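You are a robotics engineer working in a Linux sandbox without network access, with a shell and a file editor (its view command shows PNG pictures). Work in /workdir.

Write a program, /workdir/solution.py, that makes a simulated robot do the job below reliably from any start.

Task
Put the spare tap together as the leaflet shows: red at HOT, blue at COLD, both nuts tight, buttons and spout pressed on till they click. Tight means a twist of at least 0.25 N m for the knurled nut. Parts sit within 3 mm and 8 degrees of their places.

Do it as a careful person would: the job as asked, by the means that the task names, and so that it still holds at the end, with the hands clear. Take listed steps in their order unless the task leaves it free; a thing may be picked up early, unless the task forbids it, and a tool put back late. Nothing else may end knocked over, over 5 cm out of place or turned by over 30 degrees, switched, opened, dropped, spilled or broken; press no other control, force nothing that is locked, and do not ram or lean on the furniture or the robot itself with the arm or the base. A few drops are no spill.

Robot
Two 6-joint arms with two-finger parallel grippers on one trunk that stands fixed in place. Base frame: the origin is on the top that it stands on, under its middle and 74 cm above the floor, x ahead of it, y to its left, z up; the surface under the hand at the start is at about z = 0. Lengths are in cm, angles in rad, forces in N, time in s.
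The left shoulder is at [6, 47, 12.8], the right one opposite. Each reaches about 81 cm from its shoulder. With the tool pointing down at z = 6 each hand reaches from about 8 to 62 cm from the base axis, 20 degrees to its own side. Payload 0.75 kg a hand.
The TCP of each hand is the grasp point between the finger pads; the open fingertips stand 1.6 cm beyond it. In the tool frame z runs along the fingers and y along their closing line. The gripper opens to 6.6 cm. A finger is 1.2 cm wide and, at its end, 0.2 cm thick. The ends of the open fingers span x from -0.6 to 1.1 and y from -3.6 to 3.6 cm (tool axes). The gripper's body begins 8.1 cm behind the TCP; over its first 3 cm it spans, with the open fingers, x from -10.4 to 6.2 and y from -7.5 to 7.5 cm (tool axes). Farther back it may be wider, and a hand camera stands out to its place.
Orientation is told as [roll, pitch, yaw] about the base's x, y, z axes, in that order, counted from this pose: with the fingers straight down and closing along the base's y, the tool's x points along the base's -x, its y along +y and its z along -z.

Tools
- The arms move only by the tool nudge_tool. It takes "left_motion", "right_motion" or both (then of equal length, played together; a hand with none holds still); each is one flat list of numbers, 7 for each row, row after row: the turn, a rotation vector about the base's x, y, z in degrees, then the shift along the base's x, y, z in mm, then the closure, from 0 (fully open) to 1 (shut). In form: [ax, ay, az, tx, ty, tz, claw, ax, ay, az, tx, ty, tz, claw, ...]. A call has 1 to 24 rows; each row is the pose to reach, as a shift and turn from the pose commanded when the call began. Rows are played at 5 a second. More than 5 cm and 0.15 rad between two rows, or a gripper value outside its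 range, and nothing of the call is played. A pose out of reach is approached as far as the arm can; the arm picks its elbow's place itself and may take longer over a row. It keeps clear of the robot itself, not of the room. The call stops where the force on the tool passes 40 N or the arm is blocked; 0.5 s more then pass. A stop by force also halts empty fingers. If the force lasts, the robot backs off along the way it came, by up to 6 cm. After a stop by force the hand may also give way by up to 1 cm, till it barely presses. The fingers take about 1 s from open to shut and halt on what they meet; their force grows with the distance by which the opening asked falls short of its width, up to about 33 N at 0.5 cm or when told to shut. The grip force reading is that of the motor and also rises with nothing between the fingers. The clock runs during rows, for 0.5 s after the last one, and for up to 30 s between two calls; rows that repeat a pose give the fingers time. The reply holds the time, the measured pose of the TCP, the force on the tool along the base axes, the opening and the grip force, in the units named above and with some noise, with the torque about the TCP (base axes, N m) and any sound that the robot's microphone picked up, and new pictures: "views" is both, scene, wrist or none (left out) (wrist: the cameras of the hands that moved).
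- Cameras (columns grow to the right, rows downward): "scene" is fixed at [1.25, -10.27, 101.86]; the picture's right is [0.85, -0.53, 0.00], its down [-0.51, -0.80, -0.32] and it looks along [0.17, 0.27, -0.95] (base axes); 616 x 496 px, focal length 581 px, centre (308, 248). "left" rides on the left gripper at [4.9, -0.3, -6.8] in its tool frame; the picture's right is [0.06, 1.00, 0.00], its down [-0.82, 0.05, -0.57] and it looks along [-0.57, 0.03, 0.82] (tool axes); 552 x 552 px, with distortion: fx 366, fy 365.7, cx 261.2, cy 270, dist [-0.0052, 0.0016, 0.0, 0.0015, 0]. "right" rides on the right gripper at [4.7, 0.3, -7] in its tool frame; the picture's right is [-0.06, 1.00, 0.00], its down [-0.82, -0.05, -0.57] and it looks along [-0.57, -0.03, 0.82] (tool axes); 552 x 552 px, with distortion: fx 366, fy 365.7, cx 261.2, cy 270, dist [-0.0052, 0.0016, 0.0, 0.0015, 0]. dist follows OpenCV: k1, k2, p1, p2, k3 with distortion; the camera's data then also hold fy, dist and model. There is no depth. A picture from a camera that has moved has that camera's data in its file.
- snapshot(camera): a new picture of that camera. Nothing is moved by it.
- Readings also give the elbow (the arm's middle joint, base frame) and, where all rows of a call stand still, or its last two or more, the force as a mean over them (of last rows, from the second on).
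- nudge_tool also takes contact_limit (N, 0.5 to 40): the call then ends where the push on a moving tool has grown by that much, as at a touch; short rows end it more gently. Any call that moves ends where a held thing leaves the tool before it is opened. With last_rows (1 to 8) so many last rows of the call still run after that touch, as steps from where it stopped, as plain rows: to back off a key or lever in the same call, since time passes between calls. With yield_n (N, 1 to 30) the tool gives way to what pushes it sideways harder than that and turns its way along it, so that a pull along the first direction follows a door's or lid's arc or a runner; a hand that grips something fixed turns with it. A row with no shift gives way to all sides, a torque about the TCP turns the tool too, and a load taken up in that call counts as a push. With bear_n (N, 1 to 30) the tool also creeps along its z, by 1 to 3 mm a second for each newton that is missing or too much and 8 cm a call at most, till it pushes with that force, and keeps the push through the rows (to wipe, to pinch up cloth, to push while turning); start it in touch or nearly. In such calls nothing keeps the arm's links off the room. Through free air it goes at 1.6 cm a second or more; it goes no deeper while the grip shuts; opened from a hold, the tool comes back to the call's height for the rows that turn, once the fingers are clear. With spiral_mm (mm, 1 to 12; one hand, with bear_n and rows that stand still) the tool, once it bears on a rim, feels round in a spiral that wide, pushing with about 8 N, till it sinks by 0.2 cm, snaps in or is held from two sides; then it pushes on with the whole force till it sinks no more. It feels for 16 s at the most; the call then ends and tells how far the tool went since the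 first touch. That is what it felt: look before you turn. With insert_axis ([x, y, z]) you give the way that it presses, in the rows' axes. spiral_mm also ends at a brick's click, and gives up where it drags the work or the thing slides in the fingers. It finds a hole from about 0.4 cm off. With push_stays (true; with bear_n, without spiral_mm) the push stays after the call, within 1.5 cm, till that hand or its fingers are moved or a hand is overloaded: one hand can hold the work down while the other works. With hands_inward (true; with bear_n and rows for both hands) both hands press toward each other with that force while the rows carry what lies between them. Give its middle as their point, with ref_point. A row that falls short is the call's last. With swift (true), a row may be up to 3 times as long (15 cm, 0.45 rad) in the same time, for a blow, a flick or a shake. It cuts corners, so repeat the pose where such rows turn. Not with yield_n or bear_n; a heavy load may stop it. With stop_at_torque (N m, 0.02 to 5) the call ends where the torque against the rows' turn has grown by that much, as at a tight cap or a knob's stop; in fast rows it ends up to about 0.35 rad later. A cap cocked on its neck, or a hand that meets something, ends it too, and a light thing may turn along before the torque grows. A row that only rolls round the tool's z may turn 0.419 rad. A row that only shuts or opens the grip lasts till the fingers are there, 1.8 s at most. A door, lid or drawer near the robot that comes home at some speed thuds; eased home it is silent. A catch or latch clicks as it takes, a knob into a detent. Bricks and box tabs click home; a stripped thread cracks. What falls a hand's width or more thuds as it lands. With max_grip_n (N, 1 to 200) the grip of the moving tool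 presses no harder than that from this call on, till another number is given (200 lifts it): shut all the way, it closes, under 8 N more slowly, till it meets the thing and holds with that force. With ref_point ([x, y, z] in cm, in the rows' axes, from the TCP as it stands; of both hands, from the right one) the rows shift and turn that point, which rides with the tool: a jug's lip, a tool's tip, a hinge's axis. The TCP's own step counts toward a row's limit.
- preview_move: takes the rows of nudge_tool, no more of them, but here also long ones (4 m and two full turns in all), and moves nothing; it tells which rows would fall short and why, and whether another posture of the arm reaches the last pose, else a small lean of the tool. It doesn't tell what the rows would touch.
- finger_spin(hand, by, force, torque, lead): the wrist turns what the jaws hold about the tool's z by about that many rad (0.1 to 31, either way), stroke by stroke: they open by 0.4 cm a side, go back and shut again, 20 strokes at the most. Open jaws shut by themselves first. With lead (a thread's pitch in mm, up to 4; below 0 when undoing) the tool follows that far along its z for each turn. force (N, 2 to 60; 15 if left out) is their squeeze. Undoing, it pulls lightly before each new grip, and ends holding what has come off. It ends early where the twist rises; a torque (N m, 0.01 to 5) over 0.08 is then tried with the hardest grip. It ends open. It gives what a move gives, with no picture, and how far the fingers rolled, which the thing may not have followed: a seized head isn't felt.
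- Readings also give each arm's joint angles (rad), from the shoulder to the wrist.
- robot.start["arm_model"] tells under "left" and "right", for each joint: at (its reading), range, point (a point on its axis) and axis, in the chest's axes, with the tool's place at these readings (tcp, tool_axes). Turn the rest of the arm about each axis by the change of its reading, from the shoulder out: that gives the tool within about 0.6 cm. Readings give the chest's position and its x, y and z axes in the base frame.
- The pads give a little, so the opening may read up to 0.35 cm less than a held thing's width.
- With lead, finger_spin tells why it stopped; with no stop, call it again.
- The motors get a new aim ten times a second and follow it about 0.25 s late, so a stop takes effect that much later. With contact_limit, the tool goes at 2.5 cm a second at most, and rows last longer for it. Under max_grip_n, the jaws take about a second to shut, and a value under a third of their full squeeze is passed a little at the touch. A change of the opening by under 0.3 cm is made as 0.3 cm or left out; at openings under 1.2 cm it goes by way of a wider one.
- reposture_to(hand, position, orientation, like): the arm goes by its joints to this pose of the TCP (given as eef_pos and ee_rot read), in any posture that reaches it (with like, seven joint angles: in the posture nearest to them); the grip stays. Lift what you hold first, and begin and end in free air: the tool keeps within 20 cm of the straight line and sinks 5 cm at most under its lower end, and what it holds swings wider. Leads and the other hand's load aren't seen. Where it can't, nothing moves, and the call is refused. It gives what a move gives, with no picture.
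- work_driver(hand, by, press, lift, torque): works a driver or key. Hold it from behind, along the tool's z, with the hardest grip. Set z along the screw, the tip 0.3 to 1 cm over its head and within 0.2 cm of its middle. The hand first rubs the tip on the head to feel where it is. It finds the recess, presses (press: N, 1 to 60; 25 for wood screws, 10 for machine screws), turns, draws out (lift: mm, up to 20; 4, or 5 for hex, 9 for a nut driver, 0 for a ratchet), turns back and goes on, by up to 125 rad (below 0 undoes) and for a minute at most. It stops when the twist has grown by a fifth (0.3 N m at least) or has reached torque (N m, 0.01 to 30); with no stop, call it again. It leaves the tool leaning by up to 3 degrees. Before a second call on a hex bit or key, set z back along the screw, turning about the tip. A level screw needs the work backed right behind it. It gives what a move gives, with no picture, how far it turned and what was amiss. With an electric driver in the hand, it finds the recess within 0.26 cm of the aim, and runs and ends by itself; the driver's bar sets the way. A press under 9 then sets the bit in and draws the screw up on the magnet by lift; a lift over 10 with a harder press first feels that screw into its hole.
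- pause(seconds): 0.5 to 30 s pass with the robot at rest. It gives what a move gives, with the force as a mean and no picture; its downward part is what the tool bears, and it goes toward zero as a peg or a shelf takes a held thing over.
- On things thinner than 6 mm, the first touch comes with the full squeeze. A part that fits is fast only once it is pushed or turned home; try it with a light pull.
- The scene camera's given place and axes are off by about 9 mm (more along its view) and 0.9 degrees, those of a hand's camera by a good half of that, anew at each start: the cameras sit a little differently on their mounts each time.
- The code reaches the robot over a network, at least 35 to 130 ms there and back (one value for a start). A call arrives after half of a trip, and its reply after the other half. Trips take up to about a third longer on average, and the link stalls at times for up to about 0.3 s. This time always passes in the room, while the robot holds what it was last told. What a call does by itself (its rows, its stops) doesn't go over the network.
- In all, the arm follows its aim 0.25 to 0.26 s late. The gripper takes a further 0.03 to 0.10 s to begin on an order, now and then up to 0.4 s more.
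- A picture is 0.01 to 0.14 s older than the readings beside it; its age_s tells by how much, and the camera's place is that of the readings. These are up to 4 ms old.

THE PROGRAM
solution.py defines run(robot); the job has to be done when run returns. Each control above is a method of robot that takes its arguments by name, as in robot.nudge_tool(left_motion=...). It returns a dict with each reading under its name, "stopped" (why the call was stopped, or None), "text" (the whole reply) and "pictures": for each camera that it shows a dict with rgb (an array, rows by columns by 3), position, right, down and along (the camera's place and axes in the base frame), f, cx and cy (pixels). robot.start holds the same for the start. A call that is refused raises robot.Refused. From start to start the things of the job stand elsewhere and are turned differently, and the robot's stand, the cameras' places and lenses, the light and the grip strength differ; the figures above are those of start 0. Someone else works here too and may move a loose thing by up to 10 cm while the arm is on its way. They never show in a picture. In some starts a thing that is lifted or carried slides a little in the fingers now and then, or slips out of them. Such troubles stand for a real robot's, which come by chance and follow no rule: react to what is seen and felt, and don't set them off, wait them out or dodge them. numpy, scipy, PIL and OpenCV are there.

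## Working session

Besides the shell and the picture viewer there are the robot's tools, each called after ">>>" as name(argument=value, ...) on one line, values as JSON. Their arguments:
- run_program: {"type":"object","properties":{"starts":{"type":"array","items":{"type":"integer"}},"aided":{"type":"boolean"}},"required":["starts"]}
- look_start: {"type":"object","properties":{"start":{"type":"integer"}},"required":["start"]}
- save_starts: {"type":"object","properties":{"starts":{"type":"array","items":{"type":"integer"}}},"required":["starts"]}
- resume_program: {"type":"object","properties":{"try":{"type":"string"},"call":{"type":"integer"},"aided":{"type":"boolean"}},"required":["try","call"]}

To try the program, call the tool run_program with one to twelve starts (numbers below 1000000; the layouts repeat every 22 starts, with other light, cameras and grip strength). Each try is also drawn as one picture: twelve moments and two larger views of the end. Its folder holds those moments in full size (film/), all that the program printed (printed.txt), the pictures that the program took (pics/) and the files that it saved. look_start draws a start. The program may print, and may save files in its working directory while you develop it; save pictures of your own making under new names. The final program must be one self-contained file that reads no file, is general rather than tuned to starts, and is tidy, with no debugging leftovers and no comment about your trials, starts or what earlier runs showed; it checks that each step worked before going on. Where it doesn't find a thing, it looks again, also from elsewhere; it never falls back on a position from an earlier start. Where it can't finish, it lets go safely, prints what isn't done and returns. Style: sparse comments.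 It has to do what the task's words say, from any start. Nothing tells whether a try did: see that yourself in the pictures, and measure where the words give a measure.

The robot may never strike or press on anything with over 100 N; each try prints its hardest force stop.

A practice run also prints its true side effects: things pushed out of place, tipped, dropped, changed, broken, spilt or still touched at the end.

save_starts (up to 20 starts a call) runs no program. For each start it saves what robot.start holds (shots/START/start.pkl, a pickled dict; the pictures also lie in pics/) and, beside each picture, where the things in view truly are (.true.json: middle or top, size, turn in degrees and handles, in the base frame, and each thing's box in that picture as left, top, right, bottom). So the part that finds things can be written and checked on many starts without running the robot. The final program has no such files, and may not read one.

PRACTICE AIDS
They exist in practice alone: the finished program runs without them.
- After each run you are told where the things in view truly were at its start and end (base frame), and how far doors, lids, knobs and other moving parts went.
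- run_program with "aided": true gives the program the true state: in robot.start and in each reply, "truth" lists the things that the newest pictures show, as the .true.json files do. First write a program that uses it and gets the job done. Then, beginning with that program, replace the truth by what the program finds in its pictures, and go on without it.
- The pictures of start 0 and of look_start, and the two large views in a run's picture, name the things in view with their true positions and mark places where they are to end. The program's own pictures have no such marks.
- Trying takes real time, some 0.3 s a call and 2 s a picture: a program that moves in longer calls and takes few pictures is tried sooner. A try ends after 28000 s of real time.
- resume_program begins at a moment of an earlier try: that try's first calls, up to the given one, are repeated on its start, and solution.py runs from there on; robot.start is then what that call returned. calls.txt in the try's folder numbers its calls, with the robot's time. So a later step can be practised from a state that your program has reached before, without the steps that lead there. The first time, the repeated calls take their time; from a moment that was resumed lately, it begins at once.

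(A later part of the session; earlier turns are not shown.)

```bash
cd /workdir; cat dev/src/e_arm.py
```

```text
class Filter:
    """Extended Kalman filter over the errors of the arms and the poses of the things."""

    def __init__(self):
        self.P, self.nodes = np.zeros((0, 0)), []

    def add(self, node, cov):
        node.slot = np.arange(len(cov)) + len(self.P)
        self.P = block_diag(self.P, cov)
        self.nodes.append(node)

    def remove(self, node):
        self.P = np.delete(np.delete(self.P, node.slot, 0), node.slot, 1)
        self.nodes.remove(node)
        for other in self.nodes:
            other.slot = other.slot - len(node.slot) * (other.slot[0] > node.slot[0])

    def loosen(self, slot, cov, keep=1.0):
        self.P[slot, :] *= keep
        self.P[:, slot] *= keep
        self.P[np.ix_(slot, slot)] += cov

    def rows(self, node, J):
        out = np.zeros((6, len(self.P)))
        out[:, node.slot] = J
        return out

    def correct(self, J, info, gradient):
        PJ = self.P @ J.T
        K = PJ @ np.linalg.inv(np.eye(6) + info @ J @ PJ)
        step = K @ gradient
        self.P -= K @ info @ PJ.T
        self.P = (self.P + self.P.T) / 2
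        for node in self.nodes:
            node.amend(step[node.slot])


# --------------------------------------------------------------------- arm

class Trouble(Exception):
    """A step did not go as planned and may be tried again."""


class Arm:
    """One arm: where its tool truly is, and how to get it somewhere despite the friction in its joints.

    The errors are six joint offsets, the sag of two joints, a shift of the base, a twist of the tool,
    and a small twist that holds only near the present posture.
    """

    DRIFT = spread(0.04, 0.13)
    JITTER = np.array([1.0, 2.0, 1.5, 1.0, 1.3, 1.3]) * 1e-3

    def __init__(self, robot, hand, kalman):
        self.robot, self.hand, self.kalman = robot, hand, kalman
        self.chain = Chain(robot.start, hand)
        self.error = np.zeros(23)
        kalman.add(self, block_diag(np.diag(np.r_[[0.04] * 6, 0.01, 0.01, [0.35] * 3] ** 2), spread(0.05, 0.3), self.DRIFT))
        self.lag = np.array([[4, 44, 14, 4, 6, 7], [-4, 0, 0, -5, -8, -6]]) * 1e-3  # moving down, up in angle
        self.way = np.zeros(6, int)
        self.q = self.mount = self.balance = self.held = None
        self.read(robot.start)
        self.aim, self.synced = self.q, False
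        self.claw, self.clicks = 0.0, 0
        self.home = self.chain.joints(pose((23, 50 * self.chain.side, 26), DOWN))

    def read(self, reply):
        hand = self.hand
        self.reply = reply
        self.told = pose(reply[hand + "_eef_pos"], Rotation.from_euler("xyz", reply[hand + "_ee_rot"]).as_matrix() @ DOWN)
        q = self.chain.joints(self.told)
        if self.q is not None:
            keep = np.exp(-norm((q - self.q) * [4, 4, 3, 2, 2, 1]))
            self.kalman.loosen(self.slot[17:], (1 - keep ** 2) * self.DRIFT, keep)
            self.error[17:] *= keep
        self.q, self.gap = q, reply[hand + "_finger_gap"]
        self.force = np.array(reply.get(hand + "_mean force", reply[hand + "_force"]), float)
        self.twist = reply[hand + "_moment"][2]
        return reply

    def loads(self, q):
        upper, fore = np.sin(q[1] + self.chain.crank), np.sin(q[1] + q[2])
        return 0.6 * (upper + fore), fore

    def offsets(self, q):
        return self.error[:6] + np.r_[0, self.error[6:8] * self.loads(q), 0, 0, 0]

    def pose(self, q=None):
        q = self.q if q is None else q
        return shifted(self.chain.tool(q + self.offsets(q)), self.error[8:11]) @ twist(self.error[11:17] + self.error[17:])

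    def solve(self, T):
        q = self.chain.joints(shifted(T @ inv(twist(self.error[11:17] + self.error[17:])), -self.error[8:11]))
        return q - self.offsets(q - self.error[:6])

    def slack(self, T):
        """How far the nearest joint stays from its limit, in rad; below 0 where the pose is out of reach."""
        q, chain = self.solve(T), self.chain
        bend = min(q[2], q[2] + self.offsets(q)[2]) - chain.crank
        return min((q - chain.low).min() - 0.04, (chain.high - q).min() - 0.04, bend - 0.2, q[4] - 0.35)

    def camera(self):
        return self.pose() @ self.mount

    def jacobian(self):
        own, J = adjoint(pose(R=self.pose()[:3, :3].T)), self.chain.jacobian(self.q)
        return self.kalman.rows(self, np.c_[own @ J, own @ J[:, 1:3] * self.loads(self.q), own[:, :3], np.eye(6), np.eye(6)])

    def amend(self, step):
        self.error += step

    def load_scale(self, q):
        return np.array([1, 0.1 + 0.95 * max(self.loads(q)[0], 0.1), 1, 1, 1, 1])

    def aim_for(self, q, way):
        return q - self.lag[(way > 0).astype(int), range(6)] * self.load_scale(q)

    def call(self, control, **arguments):
        try:
            reply = self.read(getattr(self.robot, control)(**arguments))
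        except self.robot.Refused:
            raise Trouble("a move was refused")
        self.clicks += "snap" in reply["text"] or "click" in reply["text"]
        if reply["stopped"] or "out of reach" in reply["text"]:
            self.aim, self.synced = self.q, False
            raise Trouble("the arm was stopped")

    def play(self, aims, views="none", **options):
        """Run rows through these joint aims."""
        for first in range(0, len(aims), 24):
            part, origin, rows = aims[first:first + 24], self.chain.tool(self.aim), []
            for aim in part:
                T = self.chain.tool(aim)
                rows += [*np.degrees(rotvec(T @ inv(origin))), *(10 * (T - origin)[:3, 3]), self.claw]
            self.call("nudge_tool", **{self.hand + "_motion": [float(v) for v in rows]}, views=views, **options)
            self.aim = part[-1]

    def steps(self, a, b, pace):
        poses = [self.chain.tool(a + (b - a) * s) for s in np.linspace(0, 1, 5)]
        rows = 4 * max(max(distance(A, B) / pace, angle(A, B) / 7.5) for A, B in zip(poses, poses[1:]))
        return list(np.linspace(a, b, int(np.ceil(max(rows, 0.1))) + 1)[1:])

    def follow(self, path, pace=3.5, hold=1, **options):
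        """Go through these joint angles, aiming past each by what the friction holds back."""
        aims, q = [self.aim], self.q
        for goal in path:
            moving = np.abs(goal - q) > 0.002
            way = np.where(moving, np.sign(goal - q), self.way).astype(int)
            turning, self.way = way != self.way, way
            taken_up = aims[-1] + 0.85 * turning * (self.aim_for(q, way) - aims[-1])
            for aim in [taken_up] * int(turning.any()) + [np.where(moving, self.aim_for(goal, way), aims[-1])]:
                aims += self.steps(aims[-1], np.clip(aim, self.chain.low + 0.01, self.chain.high - 0.01), pace)
            q = np.where(moving, goal, q)
        self.play(aims[1:] + aims[-1:] * hold, **options)

    def relax(self):
        """Aim where the joints stand, so that the tool pushes nowhere."""
        aim = self.q - self.lag.mean(0) * self.load_scale(self.q)
        self.way = np.zeros(6, int)
        self.play(self.steps(self.aim, aim, 2.0))

    def glide(self, T, pace=2.0, **options):
        """Move the tool along a straight line."""
        start = self.pose()
        count = int(max(distance(start, T) / 2, angle(start, T) / 7)) + 1
        self.follow([self.solve(blend(start, T, (k + 1) / count)) for k in range(count)], pace, **options)

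    def sync(self):
        """Rows count from the commanded pose; this makes it known again. Only for free air."""
        aim = self.aim_for(self.q, np.array([1, -1, -1, 1, 1, 1]))
        T = self.chain.tool(aim)
        self.call("reposture_to", hand=self.hand, position=[float(v) for v in T[:3, 3]],
                  orientation=[float(v) for v in Rotation.from_matrix(T[:3, :3] @ DOWN).as_euler("xyz")],
                  like=self.reply[self.hand + "_joint angles"])
        self.aim, self.synced = aim, True

    def adjust(self, T, point, tolerance, learn=True):
        """One correction toward T, made with those joints whose sticking does least harm. False if none helps."""
        now = self.pose()
        at = apply(now, point)
        miss = np.r_[apply(T, point) - at, rotvec(T @ inv(now))] / tolerance
        J = self.chain.jacobian(self.q)
        J[:3] += np.cross(J[3:].T, at - now[:3, 3]).T
        J /= tolerance[:, None]
        best, best_step = miss @ miss - 0.5, None
        for used in map(np.array, itertools.product((False, True), repeat=6)):
            A, step = J[:, used], np.zeros(6)
            step[used] = np.linalg.solve(A.T @ A + 100 * np.eye(used.sum()), A.T @ miss)
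            turning = np.sign(step) != self.way
            jitter = used * (self.JITTER + turning * 0.1 * (self.lag[0] - self.lag[1]))
            cost = ((miss - J @ step) ** 2).sum() + 0.5 * ((J * jitter) ** 2).sum()
            if cost < best:
                best, best_step = cost, step
        if best_step is None:
            return False
        used, before = best_step != 0, self.q
        way = np.where(used, np.sign(best_step), self.way).astype(int)
        aim = np.where(used, self.aim_for(self.q + best_step, way), self.aim)
        aim = np.where(used & ((aim - self.aim) * way < 0.0007), self.aim + way * 0.0007, aim)
        self.way = way
        self.play(self.steps(self.aim, aim, 1.0) + [aim])
        note(self.hand, "adjust", miss * tolerance * [10, 10, 10, 57, 57, 57], "want", best_step * 1e3, "got", (self.q - before) * 1e3, "lag", (self.q - self.aim) * 1e3, self.force, level=2)  #D
        if learn:
            for j in np.flatnonzero(used):
                lag = (self.q[j] - self.aim[j]) / self.load_scale(self.q)[j]
                self.lag[int(way[j] > 0), j] += 0.7 * (lag - self.lag[int(way[j] > 0), j])
        return True

    def settle(self, T, point=PINCH, side=0.05, height=0.15, degrees=0.7, tries=6):
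        tolerance = np.r_[side, side, height, [rad(degrees)] * 3]
        for _ in range(tries):
            if not self.adjust(T, point, tolerance):
                break

    def lower(self, T, push, beyond=0.0, step=0.4):
        """Go down to T and a little beyond, till the push has grown by so much or it clicks. Returns the height still left."""
        start = self.pose()
        depth, change = start[2, 3] - T[2, 3], self.solve(T) - self.q
        moving = np.abs(change) > 0.004
        moving[1] = True
        change[1] = max(change[1], 1e-3)
        resting = self.q - self.lag.mean(0) * self.load_scale(self.q)
        free = self.force[2] if self.way[1] > 0 else 5.0
        self.way = (np.sign(change) * moving).astype(int)
        gone, clicks = 0.0, self.clicks
        while gone < depth + beyond - 0.01:
            pushing = self.force[2] - free > 3
            gone = min(gone + (0.25 if pushing else step), depth + beyond)
            goal = shifted(blend(start, T, np.clip(gone / max(depth, 0.01), 0, 1)), -EZ * max(gone - depth, 0))
            aim = np.where(moving, self.aim_for(self.solve(goal), self.way), resting)
            self.play(self.steps(self.aim, aim, 0.6) + [aim])
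            note(self.hand, "lower %.2f of %.2f" % (gone, depth), (self.pose() - T)[:3, 3], "F", self.force, "gap", self.gap, level=2)  #D
            if self.force[2] - free > push or self.clicks > clicks:
                break
        return self.pose()[2, 3] - T[2, 3]

    def set_gap(self, gap, rows=4, **options):
        self.claw = float(np.clip(1 - gap / FULL_GAP, 0, 1))
        self.play([self.aim] * rows, **options)

    def picture(self):
        self.play([self.aim], views="wrist")
        picture = self.reply["pictures"].get(self.hand) or self.robot.snapshot(camera=self.hand)["pictures"][self.hand]
        self.balance = table_colour(picture["rgb"], self.balance)
        view = View(picture, self.balance)
        if self.mount is None:
            told, model = inv(view.told) @ self.told, finger_model(self.gap, -2.5)
            fits = [fit(view, model, told, spread([0.42, 0.3, 0.52], 0.3), reaches=(25, 12, 5, 3), start=told @ pose((x, y, 0)))
                    for x in (-0.5, 0, 0.5) for y in (-0.4, 0, 0.4)]
            self.mount = inv(max(fits, key=lambda f: f.quality).T)
            note(self.hand, "mount", untwist(told @ self.mount), max(f.quality for f in fits))  #D
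        view.blocked = view.mask(finger_model(self.gap), inv(self.mount), 3).astype(np.float32)
        return view
```

```bash
cd /workdir; cat dev/src/f_world.py dev/src/g_motion.py
```

```text
# ------------------------------------------------------------------- world

ON_TOP = ([0.4, 0.4, 0.02], [0.3, 0.3, 8])
TABLE_TOP = Model().box((-4, -58, 0), (70, 60, 0.1), TABLE).done()
ROBOT = Model()
ROBOT.loft([circle(5.5, 0, 12), circle(5.5, 12, 12), circle(4.5, 70, 12)], DARK)
for _y in (-47, 47):
    ROBOT.loft([circle(10.8, 0, 12), circle(10.8, 1.6, 12)], DARK, (6, _y, 0))
    ROBOT.loft([circle(7.5, 0, 12), circle(7.5, 17, 12)], DARK, (6, _y, 0))
ROBOT.done()
SIDES = [turn(EX, 90), turn(EX, -90)]


class Thing:
    """A thing that has been seen. Its pose counts from its parent: the table (None), the deck or an arm."""

    def __init__(self, kalman, kind, T, cov):
        self.kalman, self.kind, self.model = kalman, kind, kind.model
        self.local, self.parent, self.fixed = T, None, False
        self.nearest, self.seen_in = np.inf, None
        self.credit = self.visible = self.bare = 0.0
        kalman.add(self, cov)

    def pose(self):
        return self.local if self.parent is None else self.parent.pose() @ self.local

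    def jacobian(self):
        J = self.kalman.rows(self, np.eye(6))
        return J if self.parent is None else J + adjoint(inv(self.local)) @ self.parent.jacobian()

    def amend(self, step):
        self.local = self.local @ twist(step)

    def attach(self, parent, T, cov):
        self.parent, self.local = parent, T if parent is None else inv(parent.pose()) @ T
        self.kalman.loosen(self.slot, cov, 0.0)

    def middle(self):
        return apply(self.pose(), self.model.centre)

    def play(self):
        """How it may have moved unseen."""
        if self.kind is DECK or self.fixed:
            return spread(0.001, 0.01)
        if self.parent is None and self.kind is not SPOUT:
            return spread(*ON_TOP, self.pose())
        return spread(0.25, 4)


def rests(kind):
    """The ways in which a kind of thing may be found on the table."""
    if kind is SPOUT:
        upright = kind.resting(np.eye(4))
        return [kind.resting(R) for R in (*SIDES, turn(EY, -16), turn(EY, -33))] + [shifted(upright, 1.4 * EZ)]
    return [kind.resting(np.eye(4))]


def credit(found, visible, away):
    """How far a fit can be trusted to tell what a thing is."""
    return found.quality * min(visible / 0.9, 1) * min(25 / away, 1) ** 0.5


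class World:
    """What the hand cameras have seen so far."""

    def __init__(self, kalman):
        self.kalman, self.things, self.doubts = kalman, [], []
        self.cells = np.array([(x, y, 1.0) for x in np.arange(-1, 67, 3) for y in np.arange(-54, 57, 3)])
        self.cells = self.cells[ROBOT.clearance(self.cells) > 0]
        self.unseen = np.ones(len(self.cells), bool)

    def find(self, kind):
        return [t for t in self.things if t.kind is kind]

    def add(self, kind, T, cov):
        self.things.append(Thing(self.kalman, kind, T, cov))
        return self.things[-1]

    def remove(self, thing):
        note("remove", thing.kind.name, thing.middle())  #D
        self.things.remove(thing)
        self.kalman.remove(thing)

    def bodies(self, arm, but=()):
        base = inv(arm.camera())
        return [(t.model, base @ t.pose()) for t in self.things if t not in but]

    def expect(self, thing, arm):
        """Pose of a thing in a hand's camera, its derivative by the filter's state, and its covariance."""
        O = thing.pose()
        J = thing.jacobian() - adjoint(inv(O) @ arm.pose()) @ arm.jacobian()
        return inv(arm.camera()) @ O, J, J @ self.kalman.P @ J.T + spread(0.002, 0.01)

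    def absorb(self, thing, arm, found):
        T, J, cov = self.expect(thing, arm)
        ray = inv(T)[:3, 3] - thing.model.centre
        size = min(thing.model.radius, 3 if thing.kind is LEAFLET else 15)
        floor = spread(0.01 + 0.0006 * norm(ray) + 0.1 * (thing.kind is LEAFLET), 1.3 / size)
        floor[:3, :3] += np.outer(ray, ray) * (0.002 + 0.015 / size) ** 2
        blur = np.linalg.inv(np.eye(6) + found.info @ floor)
        info, moved = blur @ found.info, untwist(inv(T) @ found.T)
        surprise = moved @ np.linalg.solve(np.eye(6) + info @ cov, info @ moved)
        if surprise > 30 and thing.kind is DECK:
            self.kalman.loosen(arm.slot[17:], arm.DRIFT * min(surprise / 10, 25))
        elif surprise > 30 and thing.fixed:
            return
        elif surprise > 30:
            self.kalman.loosen(thing.slot, thing.play())
        self.kalman.correct(J, info, info @ moved + blur @ found.pull)
        note("  saw", thing.kind.name, "q %.2f n %.0f chi %.0f" % (found.quality, found.amount, surprise), "d %.0f" % norm(ray), moved * [10, 10, 10, 57, 57, 57], level=1 if surprise > 30 else 2)  #D

    def track(self, view, arm, thing):
        """Look for a known thing where it should be. False if the picture speaks against it."""
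        T, _, cov = self.expect(thing, arm)
        away, others = norm(apply(T, thing.model.centre)), self.bodies(arm, [thing])
        visible, bare = view.agreement(thing.model, T, others)
        thing.visible, thing.bare = visible, bare
        if visible < 0.12 or away > 55 + 2 * thing.model.radius:
            return True
        cov = 2 * cov + 0.25 * thing.play()
        doubt = view.f * np.sqrt(np.trace(cov[:3, :3]) + np.trace(cov[3:, 3:]) * thing.model.radius ** 2 / 4) / away
        found = fit(view, thing.model, T, cov, others, [r for r in (25, 12) if r < 4 * doubt] + [5, 3],
                    lifted=thing.parent is not None)
        if found.quality > 0.45 and found.amount > 6 and (visible > 0.4 or thing.parent or not thing.kind.loose):
            self.absorb(thing, arm, found)
            thing.seen_in, thing.credit = view, max(thing.credit, credit(found, visible, away))
            return True
        note("  no fit", thing.kind.name, "vis %.2f bare %.2f q %.2f n %.0f d %.0f" % (visible, bare, found.quality, found.amount, away), level=1 if visible > 0.5 else 2)  #D
        if thing.parent is None and thing.kind in ON_TABLE and visible > 0.5 and bare > 0.6 and doubt < 15:
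            self.doubts.append(thing.middle())
            self.remove(thing)
        return visible < 0.5

    def slid(self, view, arm, evidence, kind, poses, slide):
        """The best of these poses after sliding each over the table to where the picture has it."""
        C = arm.camera()
        (gain, offset), T = max(((evidence.match(kind.model, inv(C) @ T, kind.colour, slide), T) for T in poses),
                                key=lambda m: m[0][0])
        at = apply(T, kind.model.centre * [1, 1, kind is not LEAFLET])
        ray = C[:3, :3] @ view.rays(view.project(apply(inv(C), at)) + offset)
        return gain, shifted(T, C[:3, 3] + ray * (at[2] - C[2, 3]) / min(ray[2], -0.1) - at)

    def refined(self, view, arm, evidence, kind, T, step):
        for step, slide in ((step / 2, 0.04), (step / 4, 0.02)):
            here = pose(apply(T, kind.model.centre))
            poses = [here @ turn(EZ, a) @ inv(here) @ T for a in ((-step, 0, step) if kind.symmetry else (0,))]
            gain, T = self.slid(view, arm, evidence, kind, poses, slide * view.f)
        return gain, T

    def unexplained(self, view, arm, but=()):
        free = (view.blocked < 0.01) & (view.mask(TABLE_TOP, inv(arm.camera())) > 0)
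        for model, T in self.bodies(arm, but):
            free &= view.mask(model, T, 2 + int(0.15 * view.f / max(norm(apply(T, model.centre)), 10))) == 0
        return free

    def discover_fixture(self, view, arm, kind, xs, ys):
        evidence = Evidence(view, self.unexplained(view, arm), 4)
        poses = [standing(x, y, yaw) for x in xs for y in ys for yaw in range(-30, 31, 10)]
        T = self.refined(view, arm, evidence, kind, self.slid(view, arm, evidence, kind, poses, 50)[1], 10)[1]
        thing = self.add(kind, T, spread([3, 3, 0.02], [0.03, 0.03, 5]))
        T, _, cov = self.expect(thing, arm)
        found = fit(view, kind.model, T, cov, self.bodies(arm, [thing]), (25, 18, 12, 5, 3))
        vague = np.sqrt(np.linalg.inv(found.info + np.linalg.inv(spread([3, 3, 0.02], [0.1, 0.1, 5]))).diagonal()[:2].max())
        note("fixture", kind.name, thing.local[:2, 3], heading(thing.local), "q %.2f n %.0f vague %.2f" % (found.quality, found.amount, vague))  #D
        if found.quality > (0.6 if kind is DECK else 0.3) and found.amount > 25 and vague < 0.2:
            self.absorb(thing, arm, found)
        else:
            self.remove(thing)

    def identify(self, view, arm, free, blob, unsure):
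        """The kind and pose that best account for a patch of the picture, and how far that can be trusted."""
        C, (rows, columns), others = arm.camera(), np.nonzero(blob), self.bodies(arm, unsure)
        ray = C[:3, :3] @ view.rays(np.array([columns.mean(), rows.mean()]))
        away = (C[2, 3] - 1.5) / max(-ray[2], 0.1)
        scale, spot = view.f / away, C[:3, 3] + ray * away
        area = {m: view.looks[m][blob].sum() / scale ** 2 for m in (BRASS, RED, BLUE, WOOD)}
        if away > 55 or sum(area.values()) < 0.8:
            return None
        evidence = Evidence(view, free & (cv2.dilate(blob.astype(np.uint8), np.ones((9, 9)), iterations=3) > 0),
                            max(int(scale / 5 + 0.5), 1))
        slide, options = 0.5 * max(np.ptp(rows), np.ptp(columns)) + scale, []
        for kind in ON_TABLE:
            least = {BRASS: 22 if kind is SPOUT else 4, WOOD: 15}.get(kind.colour, 0.25)
            if area[kind.colour] > least:
                step = 15 if kind.symmetry != 180 or kind.colour == WOOD else 30
                for rest in rests(kind):
                    level = apply(rest, kind.model.centre)[2]
                    at = (spot + ray * (level - 1.5) / ray[2]) * [1, 1, 0]
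                    poses = [pose(at) @ turn(EZ, yaw) @ rest for yaw in range(0, kind.symmetry or 1, step)]
                    options.append((*self.slid(view, arm, evidence, kind, poses, slide), kind, step))
        options.sort(key=lambda o: -o[0])
        guesses = [(kind, self.refined(view, arm, evidence, kind, T, step)[1], 1.0)
                   for gain, T, kind, step in options[:4] if gain > 0.55 * options[0][0]]
        guesses += [(t.kind, t.pose(), 1.1) for t in unsure if blob[view.mask(t.model, inv(C) @ t.pose()) > 0].any()]
        most, best = 0, None
        for kind, T, favour in guesses:
            cov = spread([0.5, 0.5, 0.6], 8) if kind is SPOUT else spread([0.5, 0.5, 0.15], [0.7, 0.7, 10], T)
            found = fit(view, kind.model, inv(C) @ T, cov, others, (12, 8, 5, 3) if scale > 14 else (8, 5, 3))
            merit = evidence.match(kind.model, found.T, kind.colour, 0)[0] * (0.3 + found.quality) * favour
            visible, bare = view.agreement(kind.model, found.T, others)
            note("    try", kind.name, "merit %.1f q %.2f vis %.2f bare %.2f tilt %.0f" % (merit / scale ** 2, found.quality, visible, bare, tilt(T)), level=2)  #D
            if found.quality > 0.45 and visible > 0.6 and bare < 0.25 and merit > most:
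                most, best = merit, (kind, T, found, credit(found, visible, away))
        if best is None and sum(area.values()) > 1.5 and TABLE_TOP.clearance(spot[None] * [1, 1, 0])[0] < 0.5:
            self.doubts.append(spot)
        return best

    def admit(self, view, arm, kind, T, found, trust):
        """Enter what a picture shows, in place of what was thought to be there unless that was seen better."""
        O = arm.camera() @ found.T
        middle, body = apply(O, kind.model.centre), apply(O, kind.model.probes)
        rivals = [t for t in self.things if t.parent is None and t.kind in ON_TABLE
                  and (t.model.clearance(apply(inv(t.pose()), body), 0.1) < 0).mean() > (0.02 if t.kind is kind else 0.2)]
        same = [t for t in rivals if t.kind is kind and t.seen_in is view and norm(t.middle() - middle) < 0.5
                and norm(t.pose()[:3, 2] - O[:3, 2]) < 0.3]
        if not same and any(t.credit > trust and (t.kind is not kind or t.seen_in is view) for t in rivals):
            return None
        for rival in rivals:
            if rival not in same[:1]:
                self.remove(rival)
        if not same:
            same = [self.add(kind, T, spread(1.0, 10) if kind is SPOUT else spread([1, 1, 0.02], [0.3, 0.3, 15], T))]
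            self.absorb(same[0], arm, found)
            note("new", kind.name, same[0].middle(), "yaw %.0f tilt %.0f q %.2f trust %.2f" % (heading(same[0].pose()), tilt(same[0].pose()), found.quality, trust))  #D
        thing = same[0]
        thing.seen_in, thing.nearest, thing.credit = view, norm(apply(found.T, kind.model.centre)), max(thing.credit, trust)
        return thing

    def discover(self, view, arm, unsure):
        """Account for whatever else lies on the table in this picture."""
        free = self.unexplained(view, arm, unsure)
        stuff = sum(view.looks[m] for m in (BRASS, RED, BLUE, WOOD)) > 0.5
        todo = cv2.morphologyEx((stuff & free).astype(np.uint8), cv2.MORPH_OPEN, np.ones((3, 3)))
        for _ in range(14):
            joined = cv2.morphologyEx(todo, cv2.MORPH_CLOSE, np.ones((5, 5)))
            count, labels, stats, _ = cv2.connectedComponentsWithStats(joined)
            if count < 2 or stats[1:, 4].max() < 45:
                break
            blob = labels == 1 + stats[1:, 4].argmax()
            best = self.identify(view, arm, free, blob, unsure)
            thing = best and self.admit(view, arm, *best)
            if thing is None:
                todo[blob] = 0
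                continue
            unsure = [t for t in unsure if t is not thing and t in self.things]
            covered = view.mask(thing.model, best[2].T, 3) > 0
            todo[covered if todo[covered & blob].sum() > 20 else covered | blob] = 0
            free &= ~covered

    def in_sight(self, view, C):
        """Which cells of the table a camera there would show well."""
        P = apply(inv(C), self.cells)
        clear = (P[:, 2] > 5) & (norm(P, axis=1) < 50) & view.inside(view.project(P))
        for d in (EX, -EX, EY, -EY):
            uv = view.project(P + 2.5 * d)
            clear &= view.inside(uv) & (view.sample(view.blocked, uv) < 0.01)
        large = [(t.model, inv(C) @ t.pose()) for t in self.things if t.kind in (DECK, LEAFLET, SPOUT)]
        clear[clear] = cast(large, unit(P[clear]))[0] > norm(P[clear], axis=1)
        return clear

    def look(self, arm, discover=True):
        view, eye = arm.picture(), arm.camera()[:3, 3]
        note(arm.hand, "LOOK", arm.pose()[:3, 3], level=2)  #D
        unsure = []
        for thing in sorted(self.things, key=lambda t: (t.kind is not DECK, norm(t.middle() - eye))):
            agrees = self.track(view, arm, thing)
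            if thing in self.things and thing.parent is None and thing.kind in ON_TABLE:
                closer = thing.visible > 0.85 and norm(thing.middle() - eye) < 0.75 * thing.nearest
                if not agrees or closer and thing.kind.loose:
                    unsure.append(thing)
        if discover:
            self.discover(view, arm, unsure)
            self.unseen &= ~self.in_sight(view, arm.camera())
        show(self, view, arm)  #D
        return view

    def obstacles(self, but=()):
        things = [t for t in self.things if t not in but and not isinstance(t.parent, Arm)]
        return [(t.model, inv(t.pose()), t.middle()) for t in things] + [(ROBOT, np.eye(4), ROBOT.centre)]


def clearance(points, obstacles, limit=3.0):
    lo, hi, least = points.min(0), points.max(0), limit
    for model, into, middle in obstacles:
        if norm(np.clip(middle, lo, hi) - middle) < model.radius + least:
            least = min(least, model.clearance(apply(into, points), max(least, 0.1)).min())
    return least


# ------------------------------------------------------------------ motion

def gaze(point, away, yaw, pitch):
    """Tool pose from which the hand's camera sees a point clear of the fingers."""
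    R = rot(EZ * rad(yaw)) @ rot(-EY * rad(pitch)) @ DOWN
    return pose(point - R @ (np.array([4.8, 0, -6.9]) + away * np.array([-0.25, 0, 0.97])), R)


def backed(T, by):
    return T @ pose((0, 0, -by))


class Mover:
    """Moves the arms among the things, one at a time, and looks around."""

    def __init__(self, robot):
        kalman = Filter()
        self.robot, self.world = robot, World(kalman)
        self.arms = [Arm(robot, hand, kalman) for hand in ("left", "right")]
        self.parked = set()
        self.random = np.random.default_rng(0)
        self.deck = self.last_view = None
        self.hot_on_left = 0.0

    def cloud(self, arm):
        points = hand_points(arm.gap)
        return points if arm.held is None else np.vstack([points, apply(arm.held.local, arm.held.model.skin)])

    def room(self, arm, q, cloud, obstacles):
        T, joints, _ = arm.chain.frames(q)
        forearm = np.linspace(joints[2], joints[3], 6)[3:] - 4 * EZ
        points = np.vstack([apply(arm.pose(q), cloud), forearm])
        return min(points[:, 2].min(), clearance(points, obstacles))

    def route(self, arm, goal):
        """Joint waypoints to a goal that keep clear of everything."""
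        cloud, obstacles, chain = self.cloud(arm), self.world.obstacles(), arm.chain
        ends = [(arm.pose(q), self.room(arm, q, cloud, obstacles)) for q in (arm.q, goal)]

        def above(T, rise, back):
            inward = unit((chain.shoulder - T[:3, 3]) * [1, 1, 0]) * back
            q = arm.solve(shifted(T, rise * EZ + inward))
            return np.clip(q, np.maximum(chain.low + 0.05, [-9, -9, 0.3, -9, 0.3, -9]), chain.high - 0.05)

        def margin(path):
            least = np.inf
            for a, b in zip([arm.q] + path, path):
                for q in arm.steps(a, b, 1.8):
                    T = arm.pose(q)
                    wanted = min([2.0] + [room - 0.25 + 0.3 * distance(T, end) for end, room in ends])
                    least = min(least, self.room(arm, q, cloud, obstacles) - wanted)
                    if least < best[0]:
                        return least
            return least

        best, (A, _), (B, _) = (-np.inf, None), *ends
        low = min(A[2, 3], B[2, 3])
        for rise, back in [(0, 0), (3, 0), (6, 0), (10, 0), (14, 0), (18, 0), (6, 8), (12, 8), (18, 8), (24, 6), (22, 16)]:
            vias = [[above(T, max(low + rise - T[2, 3], 0), b) for b in {0, back}] for T in (A, B)] if rise else [[], []]
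            path = vias[0] + vias[1][::-1] + [goal]
            best = max(best, (margin(path), path), key=lambda b: b[0])
            if best[0] >= 0:
                break
        note(arm.hand, "route", rise, back, "margin %.2f" % best[0], B[:3, 3], level=2 if best[0] >= 0 else 1)  #D
        if best[0] < -1.0:
            raise Trouble("no clear way")
        return best[1]

    def go(self, arm, goal):
        if not arm.synced and self.room(arm, arm.q, self.cloud(arm), self.world.obstacles()) > 2.0:
            arm.sync()
        arm.follow(self.route(arm, goal), 3.0 if arm.held else 4.2)
        if not arm.synced and self.room(arm, arm.q, self.cloud(arm), self.world.obstacles()) > 2.0:
            arm.sync()

    def park(self, arm):
        if arm not in self.parked:
            self.go(arm, arm.home)
            self.parked.add(arm)

    def travel(self, arm, T):
        self.park(self.other(arm))
        self.parked.discard(arm)
        self.go(arm, arm.solve(T))

    def other(self, arm):
        return self.arms[arm is self.arms[0]]

    def look(self, arm, discover=True):
        self.last_view = self.world.look(arm, discover)
        return self.last_view

    def can_stand(self, arm, T, obstacles, cloud=hand_points(FULL_GAP)):
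        return arm.slack(T) > 0.03 and self.room(arm, arm.solve(T), cloud, obstacles) > 2.5

    def look_at(self, point, away=24, arm=None, yaw=None, pitch=0, discover=True):
        """Take a picture of a place, from as near to the wished side as can be reached."""
        point, obstacles, options = np.asarray(point, float), self.world.obstacles(), []
        for a in [arm] if arm else self.arms:
            reach = (point - a.chain.shoulder)[:2]
            wished = np.degrees(np.arctan2(reach[1], reach[0])) if yaw is None else yaw
            for dy, dp, dd in itertools.product(range(-150, 181, 30), (0, 12, -12, 24, 36), (0, 7)):
                cost = norm(reach) + 10 * (a in self.parked) + 0.15 * abs(dy) + 0.6 * abs(dp) + dd
                options.append((cost, a, (point, away + dd, wished + dy, pitch + dp)))
        for _, a, where in sorted(options, key=lambda o: o[0]):
            T = gaze(*where)
            eye = apply(T, (4.8, 0, -6.9))
            sight = np.linspace(eye, point + 3 * unit(eye - point), 20)
            if self.can_stand(a, T, obstacles) and clearance(sight, [o for o in obstacles if o[0].radius > 12]) > 0.8:
                if a.held is None and a.claw > 0:
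                    a.set_gap(FULL_GAP)
                self.travel(a, T)
                return self.look(a, discover)
        return None

    def read_labels(self, arm, view):
        """Gather evidence on which end of the deck bears the red HOT label and which the blue COLD one."""
        T = inv(arm.camera()) @ self.deck.pose()
        for side in (1, -1) if inv(T)[0, 3] < -8 else ():
            uv = view.project(apply(T, block((-4.5, -1.5, 2.7), (-4.5, 1.5, 3.6), 0.3) + side * SEAT_SPACING * EY))
            clear = view.inside(uv) & (view.sample(view.blocked, uv) < 0.01)
            self.hot_on_left += side * np.mean(clear * view.sample(view.looks[RED] - view.looks[BLUE], uv))

    def find_deck(self):
        """Find the deck and the leaflet, and let each arm learn its errors from a few sights of the deck."""
        world = self.world
        for arm in self.arms:
            side = arm.chain.side
            for x, y, yaw in [(35, 3, 0), (38, 8, -25), (32, -5, -50), (42, 0, -10), (27, 5, -20)]:
                if self.deck is None:
                    view = self.look_at((x, y * side, 4), 40, arm, yaw * side, 10, False)
                    if view:
                        world.discover_fixture(view, arm, DECK, range(26, 48, 6), range(-12, 13, 6))
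                        self.deck = next(iter(world.find(DECK)), None)
            if self.deck is None:
                continue
            for y, yaw, pitch in [(0, -10, 25), (12, -20, 25), (-8, -35, 30), (18, 0, 25)]:
                if not world.find(LEAFLET):
                    x = self.deck.pose()[0, 3]
                    view = self.look_at((x + 12, y * side, 0), 46, arm, yaw * side, pitch, False)
                    if view:
                        world.discover_fixture(view, arm, LEAFLET, x + np.arange(18, 34, 5), range(-24, 29, 7))
            for y, away, yaw, pitch in [(2, 34, 0, 10), (5, 27, -90, 0), (7, 25, 40, -5), (0, 25, -45, 20)]:
                view = self.look_at(apply(self.deck.pose(), (0, y * side, DECK_TOP)), away, arm, yaw * side, pitch, False)
                if view:
                    self.read_labels(arm, view)
        note("labels %.2f" % self.hot_on_left)  #D
        if self.deck is None:
            raise Trouble("the deck was not found")

    def sweep_poses(self):
        poses, obstacles = [], self.world.obstacles()
        for arm in self.arms:
            for x, y, yaw, pitch in itertools.product(range(4, 64, 11), (-4, 10, 25, 40), (0, -90, 90, 180), (-10, 12)):
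                T = gaze(np.array([x, y * arm.chain.side, 0.0]) + self.random.uniform(-3, 3, 3), 36, yaw, pitch)
                if self.can_stand(arm, T, obstacles):
                    poses.append((arm, T, self.world.in_sight(self.last_view, T @ arm.mount)))
        return poses

    def search(self, found, pictures=30):
        """Look over the table until found() holds: first where something is unclear, then where nothing was seen."""
        world, poses, visited = self.world, None, []
        for _ in range(pictures):
            if found():
                return True
            doubts = [p for p in world.doubts if sum(norm((p - v)[:2]) < 4 for v in visited) < 1 + (not world.unseen.any())]
            known = [t.middle() for t in world.things if t.kind in ON_TABLE and t.nearest < 30]
            world.doubts = doubts = [p for p in doubts if all(norm((p - k)[:2]) > 2.5 for k in known)]
            try:
                if doubts and (len(visited) < 2 or world.unseen.mean() < 0.3):
                    visited.append(doubts[-1])
                    self.look_at(doubts[-1] * [1, 1, 0], 30, yaw=self.random.uniform(-180, 180) if len(visited) > 4 else None)
                    continue
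                poses = poses or self.sweep_poses()
                arm, T, sight = max(poses, key=lambda p: (p[2] & world.unseen).sum() * (0.6 if p[0] in self.parked else 1))
                if not (sight & world.unseen).any():
                    world.unseen[:], poses = True, None
                    continue
                world.unseen &= ~sight
                self.travel(arm, T)
                self.look(arm)
            except Trouble as trouble:
                note("search trouble", trouble)  #D
        return found()
```

```bash
cd /workdir; cat dev/src/h_plan.py; sed -n 1,215p dev/src/i_job.py
```

```text
# ---------------------------------------------------------------- planning

# Height of each part's foot when it is home, and when it first meets what is already on the deck.
LEVEL = {RED_CARTRIDGE: 4.5, BLUE_CARTRIDGE: 4.5, NUT: 5.5, COVER: 4.0, HANDLE: 7.73,
         RED_BUTTON: 10.0, BLUE_BUTTON: 10.0, FLANGE: 4.0, SPOUT: 5.3}
ENTRY = {RED_CARTRIDGE: 6.25, BLUE_CARTRIDGE: 6.25, NUT: 10.75, COVER: 10.75, HANDLE: 10.75,
         RED_BUTTON: 10.75, BLUE_BUTTON: 10.75, FLANGE: 7.7, SPOUT: 7.7}
SEATED = {RED_BUTTON: 0.5, BLUE_BUTTON: 0.5, SPOUT: 1.2}  # how high a push fit may stand before it is pressed


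class Grip:
    """A pose of the tool in a part's frame. The fingers close along the part's y, turned by the yaw."""

    def __init__(self, point, width, yaw, lean, cost, spare=1.5):
        self.T = pose(point) @ turn(EZ, yaw) @ pose(R=DOWN) @ turn(EY, lean) @ pose(-PINCH)
        self.width, self.lean, self.cost = width, lean, cost
        self.opening = min(width + spare, FULL_GAP)


def grips_of(kind):
    leans = (0, -8, 8, -16, 16, -26, 26)
    if kind is SPOUT:
        grips = [Grip((-0.8, 0, 8.2), 4.04, yaw, lean, 0.03 * abs(lean)) for yaw in (0, 180) for lean in (*leans, -38, 38)]
        grips += [Grip((0, 0, 4.6), 4.04, yaw, lean, 0) for yaw in (90, 270) for lean in (-90, 90)]
        return grips + [Grip((0, 0, 9.6), 4.34, yaw, lean, 1 + (lean > 0), 0.7) for yaw in (90, 270) for lean in (-60, -52, 40, 52)]
    height, width = {NUT: (0.8, 3.9), COVER: (1.9, 5.2), HANDLE: (1.3, 4.4), FLANGE: (0.72, 5.4),
                     RED_BUTTON: (0.78, 2.0), BLUE_BUTTON: (0.78, 2.0)}.get(kind, (4.0, 0.76))
    return [Grip((0, 0, height), width, yaw, lean, (lean / 14) ** 2 + (lean != 0))
            for yaw in range(0, 360, 90 if kind.symmetry else 30) for lean in leans]


GRIPS = {kind: grips_of(kind) for kind in LEVEL}


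def variants(kind, T):
    """The poses in which a part looks the same."""
    return [T @ turn(EZ, yaw) for yaw in range(0, 360, kind.symmetry or 30)]


class Planner:
    """Chooses the arm and the grip for a part, and a stop on the table where no one grip serves at both ends."""

    def __init__(self, mover, thing, shunned=()):
        self.arms, self.thing, self.kind = mover.arms, thing, thing.kind
        self.obstacles, self.shunned = mover.world.obstacles([thing]), shunned
        self.known, self.clouds = {}, {}

    def strain(self, arm, T, grip, rise=0.0):
        """What it costs to have the tool at T and to get there; infinite where it cannot be done."""
        key = (arm, grip.opening, rise, *np.round(T[:3].ravel(), 2) + 0.0)
            self.known[key] = self._strain(arm, T, grip, rise)

    def _strain(self, arm, T, grip, rise):
        if T[2, 2] > -0.2:
            return np.inf
        way = [T, shifted(T, EZ * rise)] if rise else [T, backed(T, 2), backed(T, 4.5)]
        slack = min(arm.slack(W) for W in (T, way[-1]))
        if slack < 0:
            return np.inf
        if grip.opening not in self.clouds:
            self.clouds[grip.opening] = hand_points(grip.opening)[:-len(PALM)]
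        room = np.inf
        for W in way:
            fingers, palm = apply(W, self.clouds[grip.opening]), apply(W, PALM)
            room = min(room, clearance(fingers, self.obstacles), clearance(palm, self.obstacles) - 0.7, palm[:, 2].min() - 0.7)
            if room < 0.12 or fingers[:, 2].min() < 0.1:
                return np.inf
        shunned = sum(a is arm and distance(T, S) < 1.5 and angle(T, S) < 12 for a, S in self.shunned)
        return 3 * np.exp(-slack / 0.12) + 5 * np.exp(-room / 0.3) + 0.1 * abs(arm.solve(T)[5]) + 6 * shunned

    def holds(self, O, options):
        """Those (cost, arm, grip, ...) that also work with the part at O, the cheapest first."""
        costed = [(cost + self.strain(arm, O @ grip.T, grip), arm, grip, *rest) for cost, arm, grip, *rest in options]
        return sorted((o for o in costed if o[0] < np.inf), key=lambda o: o[0])

    def puts(self, goal, options):
        out, rise = [], ENTRY[self.kind] - LEVEL[self.kind] + 1.2
        for cost, arm, grip in options:
            more, end = min(((self.strain(arm, G @ grip.T, grip, rise), G) for G in variants(self.kind, goal)), key=lambda o: o[0])
            if more < np.inf:
                out.append((cost + more, arm, grip, end))
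        return out

    def spots(self, count=7):
        """Free places on the table, those in reach of both arms first."""
        size = self.kind.model.radius if self.kind is SPOUT else self.kind.size
        grid = np.array([(x, y, 0.8) for x in np.arange(9, 48, 1.5) for y in np.arange(-36, 37, 1.5)])
        room = np.min([model.clearance(apply(into, grid), 14) for model, into, _ in self.obstacles], 0) - size
        reach = np.max([norm((grid - arm.chain.shoulder)[:, :2], axis=1) for arm in self.arms], 0)
        merit = np.where(room > 1.5, np.minimum(room, 4.5) - 0.4 * np.maximum(reach - 51, 0), -np.inf)
        chosen = []
        while len(chosen) < count and merit.max() > -np.inf:
            chosen.append(grid[merit.argmax()] * [1, 1, 0])
            merit[norm(grid - chosen[-1], axis=1) < size + 2] = -np.inf
        return chosen

    def stops(self):
        kind = self.kind
        lying = [kind.resting(R) for R in SIDES] if kind is SPOUT else [kind.resting(np.eye(4))]
        for rank, spot in enumerate(self.spots()):
            for rest, yaw in itertools.product(lying, range(0, 90 if kind in CARTRIDGES else kind.symmetry or 1, 15)):
                yield rank, pose(spot) @ turn(EZ, yaw) @ rest

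    def plan(self, goal, aside=False):
        """The next move as (arm, grip, the part's pose at its end, whether that is the goal), or None."""
        every = [(grip.cost, arm, grip) for arm in self.arms for grip in GRIPS[self.kind]]
        picks = self.holds(self.thing.pose(), every)
        puts = self.puts(goal, every)
        best = min(((cost, (arm, grip, end, True)) for cost, arm, grip, end in self.puts(goal, [] if aside else picks)),
                   key=lambda o: o[0], default=(np.inf, None))
        for rank, stop in self.stops() if picks and (puts or aside) else ():
            detour = 5 + 0.3 * rank
            if detour + picks[0][0] + min((p[0] for p in puts), default=0) >= best[0]:
                break
            onward = min([o[0] for o in self.holds(stop, puts)] + [12 if aside else np.inf])
            for S in variants(self.kind, stop) if onward < np.inf else ():
                for cost, arm, grip in self.holds(S, picks)[:1]:
                    best = min(best, (detour + cost + onward, (arm, grip, S, False)), key=lambda o: o[0])
        note("plan", self.kind.name, self.thing.middle(), len(picks), len(puts), "cost %.1f" % best[0], best[1] and (best[1][0].hand, best[1][1].lean, best[1][2][:3, 3], best[1][3]))  #D
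        return best[1]

    def carry(self, arm, goal):
        """Where to take a part that is already held, as (its pose there, whether that is the goal)."""
        grip = copy.copy(arm.grip)
        grip.T = inv(self.thing.local)
        for _, _, _, end in self.puts(goal, [(0, arm, grip)]) if goal is not None else ():
            return end, True
        options = [(rank + self.strain(arm, S @ grip.T, grip), S) for rank, stop in self.stops() for S in variants(self.kind, stop)]
        cost, end = min(options, key=lambda o: o[0], default=(np.inf, None))
        if cost == np.inf:
            raise Trouble("there is no place to put the " + self.kind.name)
        return end, False


# ---------------------------------------------------------------- handling

class Handler(Mover):
    """Takes parts up and puts them down."""

    def __init__(self, robot):
        super().__init__(robot)
        self.shunned = []

    def loose(self, *kinds):
        return [t for t in self.world.things if t.kind in kinds and t.parent is None]

    @staticmethod
    def slip(held):
        """How a part may sit differently between the fingers than it is thought to."""
        A = adjoint(inv(held) @ pose(PINCH))
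        return A @ spread([0.08, 0.03, 0.08], [0.7, 2.0, 0.7]) @ A.T

    def lose(self, thing):
        self.world.doubts.append(thing.middle())
        self.world.remove(thing)

    def still_there(self, thing, arm, O):
        """Look at a part that is about to be taken. Returns it, as it may have been found anew."""
        view = self.look(arm)
        for found in self.loose(thing.kind):
            unchecked = found is thing and found.kind is SPOUT and found.visible < 0.6 and found.bare < 0.2
            if (found.seen_in is view or unchecked) and norm(found.middle() - apply(O, thing.model.centre)) < 0.7:
                poses = variants(thing.kind, found.pose())
                moved = [np.abs(apply(V, thing.model.corners) - apply(O, thing.model.corners)).max() for V in poses]
                if min(moved) < 0.9:
                    if np.argmin(moved):
                        found.attach(None, poses[np.argmin(moved)], found.play())
                    return found
        if thing in self.world.things and thing.seen_in is not view:
            self.shunned.append((arm, O @ arm.grip.T))
            self.lose(thing)
        raise Trouble("the " + thing.kind.name + " is not where it was")

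    def pick(self, thing, arm, grip):
        O, arm.grip = thing.pose(), grip
        arm.claw = 1 - max(grip.opening, 4.5) / FULL_GAP
        away = next((d for d in (9, 7.5, 6) if arm.slack(backed(O @ grip.T, d)) > 0), 4.5)
        self.travel(arm, backed(O @ grip.T, away))
        thing = self.still_there(thing, arm, O)
        arm.claw = 1 - grip.opening / FULL_GAP
        near = apply(inv(grip.T), thing.model.corners)
        top = near[norm(near[:, :2], axis=1) < 4, 2].min()
        arm.glide(backed(thing.pose() @ grip.T, np.clip(2.2 - top, 2.0, 4.5)))
        thing = self.still_there(thing, arm, O)
        T = thing.pose() @ grip.T
        if Planner(self, thing).strain(arm, T, grip) == np.inf:
            raise Trouble("there is no room to take the " + thing.kind.name)
        arm.settle(backed(T, np.clip(2.0 - top, 1.8, 4.3)), side=0.12, height=0.4, degrees=1.5, tries=3)
        arm.glide(backed(T, 0.35), 1.0)
        arm.settle(T, side=0.06, height=0.08, degrees=1.0, tries=4)
        note("pick", thing.kind.name, arm.hand, untwist(inv(T) @ arm.pose()) * [10, 10, 10, 57, 57, 57], arm.force)  #D
        seen = inv(arm.pose()) @ thing.pose()
        arm.set_gap(0, rows=7)
        note("gap", arm.gap, arm.reply[arm.hand + "_finger_force"])  #D
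        if abs(arm.gap - grip.width + 0.1) > 0.4:
            self.shunned.append((arm, T))
            raise Trouble("the " + thing.kind.name + " was not gripped")
        held = inv(grip.T)
        held[[0, 2], 3] = seen[[0, 2], 3]
        thing.attach(arm, arm.pose() @ held, self.slip(held))
        arm.held, arm.held_gap = thing, arm.gap
        arm.glide(shifted(arm.pose(), 2.5 * EZ), 1.0)
        up = shifted(arm.pose(), 2 * EZ)
        arm.glide(up if arm.slack(up) > 0 else backed(arm.pose(), 2))
        if thing.kind is SPOUT:
            self.look_holding(arm)

    def check_hold(self, arm):
        thing = arm.held
        if thing and arm.gap < arm.held_gap - 0.45:
            arm.held = None
            self.lose(thing)
            raise Trouble("the " + thing.kind.name + " slipped out")

    def refind_held(self, arm, view):
        """Try the places to which a part may have slid or swung between the fingers."""
        thing, others, fits = arm.held, self.world.bodies(arm, [arm.held]), []
        swings = (0, 12, -12, 25, -25, 40, -40, 55, -55, 70, -70) if thing.kind is SPOUT else (0, 12, -12, 25, -25)
        for swing, slide in itertools.product(swings, (0, 0.4 * EX, -0.4 * EX, 0.4 * EZ)):
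            local = pose(PINCH + slide) @ turn(EY, swing) @ pose(-PINCH) @ thing.local
            fits.append(fit(view, thing.model, inv(arm.mount) @ local, spread(0.25, 5), others, lifted=True))
        found = max(fits, key=lambda f: f.quality * f.amount)
        note("refind", found.quality, found.amount)  #D
        if found.quality > 0.5 and found.amount > 10:
            thing.attach(arm, arm.camera() @ found.T, spread(0.15, 3))
            self.world.track(view, arm, thing)

    def look_holding(self, arm):
        self.check_hold(arm)
        thing = arm.held
        self.world.kalman.loosen(thing.slot, 0.2 * self.slip(thing.local))
        view = self.look(arm, False)
        if thing.seen_in is not view:
            self.refind_held(arm, view)
        note("held", thing.seen_in is view, untwist(pose(-PINCH) @ thing.local @ arm.grip.T @ pose(PINCH)) * [10, 10, 10, 57, 57, 57], arm.gap)  #D

    def tool_for(self, arm, O):
        return O @ inv(arm.held.local)

    def release(self, arm, parent, O, cov):
        arm.relax()
        thing, arm.held = arm.held, None
        thing.attach(parent, O, cov)
        arm.set_gap(arm.grip.opening)

    def withdraw(self, arm, by=4.5):
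        arm.glide(backed(arm.pose(), 1.5), 1.0)
        for d in (by, by - 1.5, by - 3):
            if arm.slack(backed(arm.pose(), d)) > 0:
                return arm.glide(backed(arm.pose(), d))

    def set_down(self, arm, O):
        thing = arm.held
        rise = next((h for h in (4, 3, 2) if arm.slack(shifted(self.tool_for(arm, O), h * EZ)) > 0), 1.5)
        self.travel(arm, shifted(self.tool_for(arm, O), rise * EZ))
        self.look_holding(arm)
        arm.glide(shifted(self.tool_for(arm, O), 0.6 * EZ))
        arm.settle(shifted(self.tool_for(arm, O), 0.4 * EZ), side=0.3, degrees=1.0, tries=2)
        O = shifted(O, (thing.pose() - O)[:3, 3] * [1, 1, 0])
        arm.lower(self.tool_for(arm, O), 3, 0.3, 0.25)
        self.check_hold(arm)
        self.release(arm, None, O, spread([0.2, 0.2, 0.02], [0.3, 0.3, 3], O) + thing.play() * (thing.kind is SPOUT))
        self.withdraw(arm)
        self.look(arm)

    def recover(self):
        """Get the hands into free air after something went wrong."""
        for arm in self.arms:
            with suppress(Trouble):
                self.check_hold(arm)
            if arm not in self.parked:
                with suppress(Trouble):
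                    if arm.held is None and arm.claw > 0.9 and arm.gap > 0.3:
                        arm.set_gap(arm.gap + 1.0)
                    for _ in range(3):
                        if self.room(arm, arm.q, self.cloud(arm), self.world.obstacles()) < 2.0:
                            arm.glide(shifted(arm.pose(), 2.5 * EZ) if arm.held else backed(arm.pose(), 2.5), 1.0)

    def persist(self, attempts, action, *arguments):
        """Try something till it works. Raises the last trouble if it never does."""
        for left in reversed(range(attempts)):
            try:
                return action(*arguments)
            except Trouble as trouble:
                note("TROUBLE", trouble)  #D
                self.recover()
                if not left:
                    raise

    def stand_clear(self, arm):
        if arm.held:
            self.set_down(arm, Planner(self, arm.held).carry(arm, None)[0])
        self.park(arm)


# --------------------------------------------------------------------- job

NUT_HOME, TIGHT = 5.0, 0.25
NUDGES = [(0, 0), (0, 0), (0.08, 0), (-0.08, 0), (0, 0.08), (0, -0.08)]


class Job(Handler):
    def __init__(self, robot):
        super().__init__(robot)
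        self.placed = {}

    def home_of(self, kind, side):
        across = 90 if kind in CARTRIDGES else 0
        return self.deck.pose() @ standing(0, side * SEAT_SPACING, across, LEVEL[kind])

    def looming(self, goal):
        """Loose parts that stand higher than the deck close to a place on it."""
        def distance_to(thing):
            points = apply(thing.pose(), thing.model.skin) - goal[:3, 3] * [1, 1, 0]
            return norm(points[points[:, 2] > DECK_TOP + 2.5, :2], axis=1).min(initial=np.inf)
        return [t for t in self.loose(*LEVEL) if distance_to(t) < 7]

    def next_move(self, thing, goal):
        """The part to move next, this one or one that is in its way, and the plan for it."""
        beside = [t for t in self.loose(*LEVEL) if norm(t.middle() - thing.middle()) < t.model.radius + thing.model.radius + 3]
        beside.sort(key=lambda t: norm(t.middle() - thing.middle()))
        for part in [t for t in self.looming(goal) if t is not thing] + [thing] + beside[1:]:
            plan = Planner(self, part, self.shunned).plan(goal if part is thing else self.home_of(part.kind, 0), part is not thing)
            if plan:
                return part, plan
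        self.world.doubts.append(thing.middle())
        self.look_at(thing.middle(), yaw=self.random.uniform(-180, 180))
        raise Trouble("no grip was found for the " + thing.kind.name)

    def bring(self, kind, side):
        """Get a part into a hand that can put it in its place. Returns the arm and the part's pose at home."""
        for _ in range(5):
            goal = self.home_of(kind, side)
            arm = next((a for a in self.arms if a.held), None)
            if arm:
                end, last = Planner(self, arm.held).carry(arm, goal if arm.held.kind is kind else None)
            else:
                if not self.search(lambda: self.loose(kind)):
                    raise Trouble("the " + kind.name + " was not found")
                thing = min(self.loose(kind), key=lambda t: norm(t.middle() - goal[:3, 3]))
                thing, (arm, grip, end, last) = self.next_move(thing, goal)
                self.pick(thing, arm, grip)
            if last:
                return arm, inv(self.deck.pose()) @ end
            self.set_down(arm, end)
        raise Trouble("the " + kind.name + " could not be brought into reach")
```

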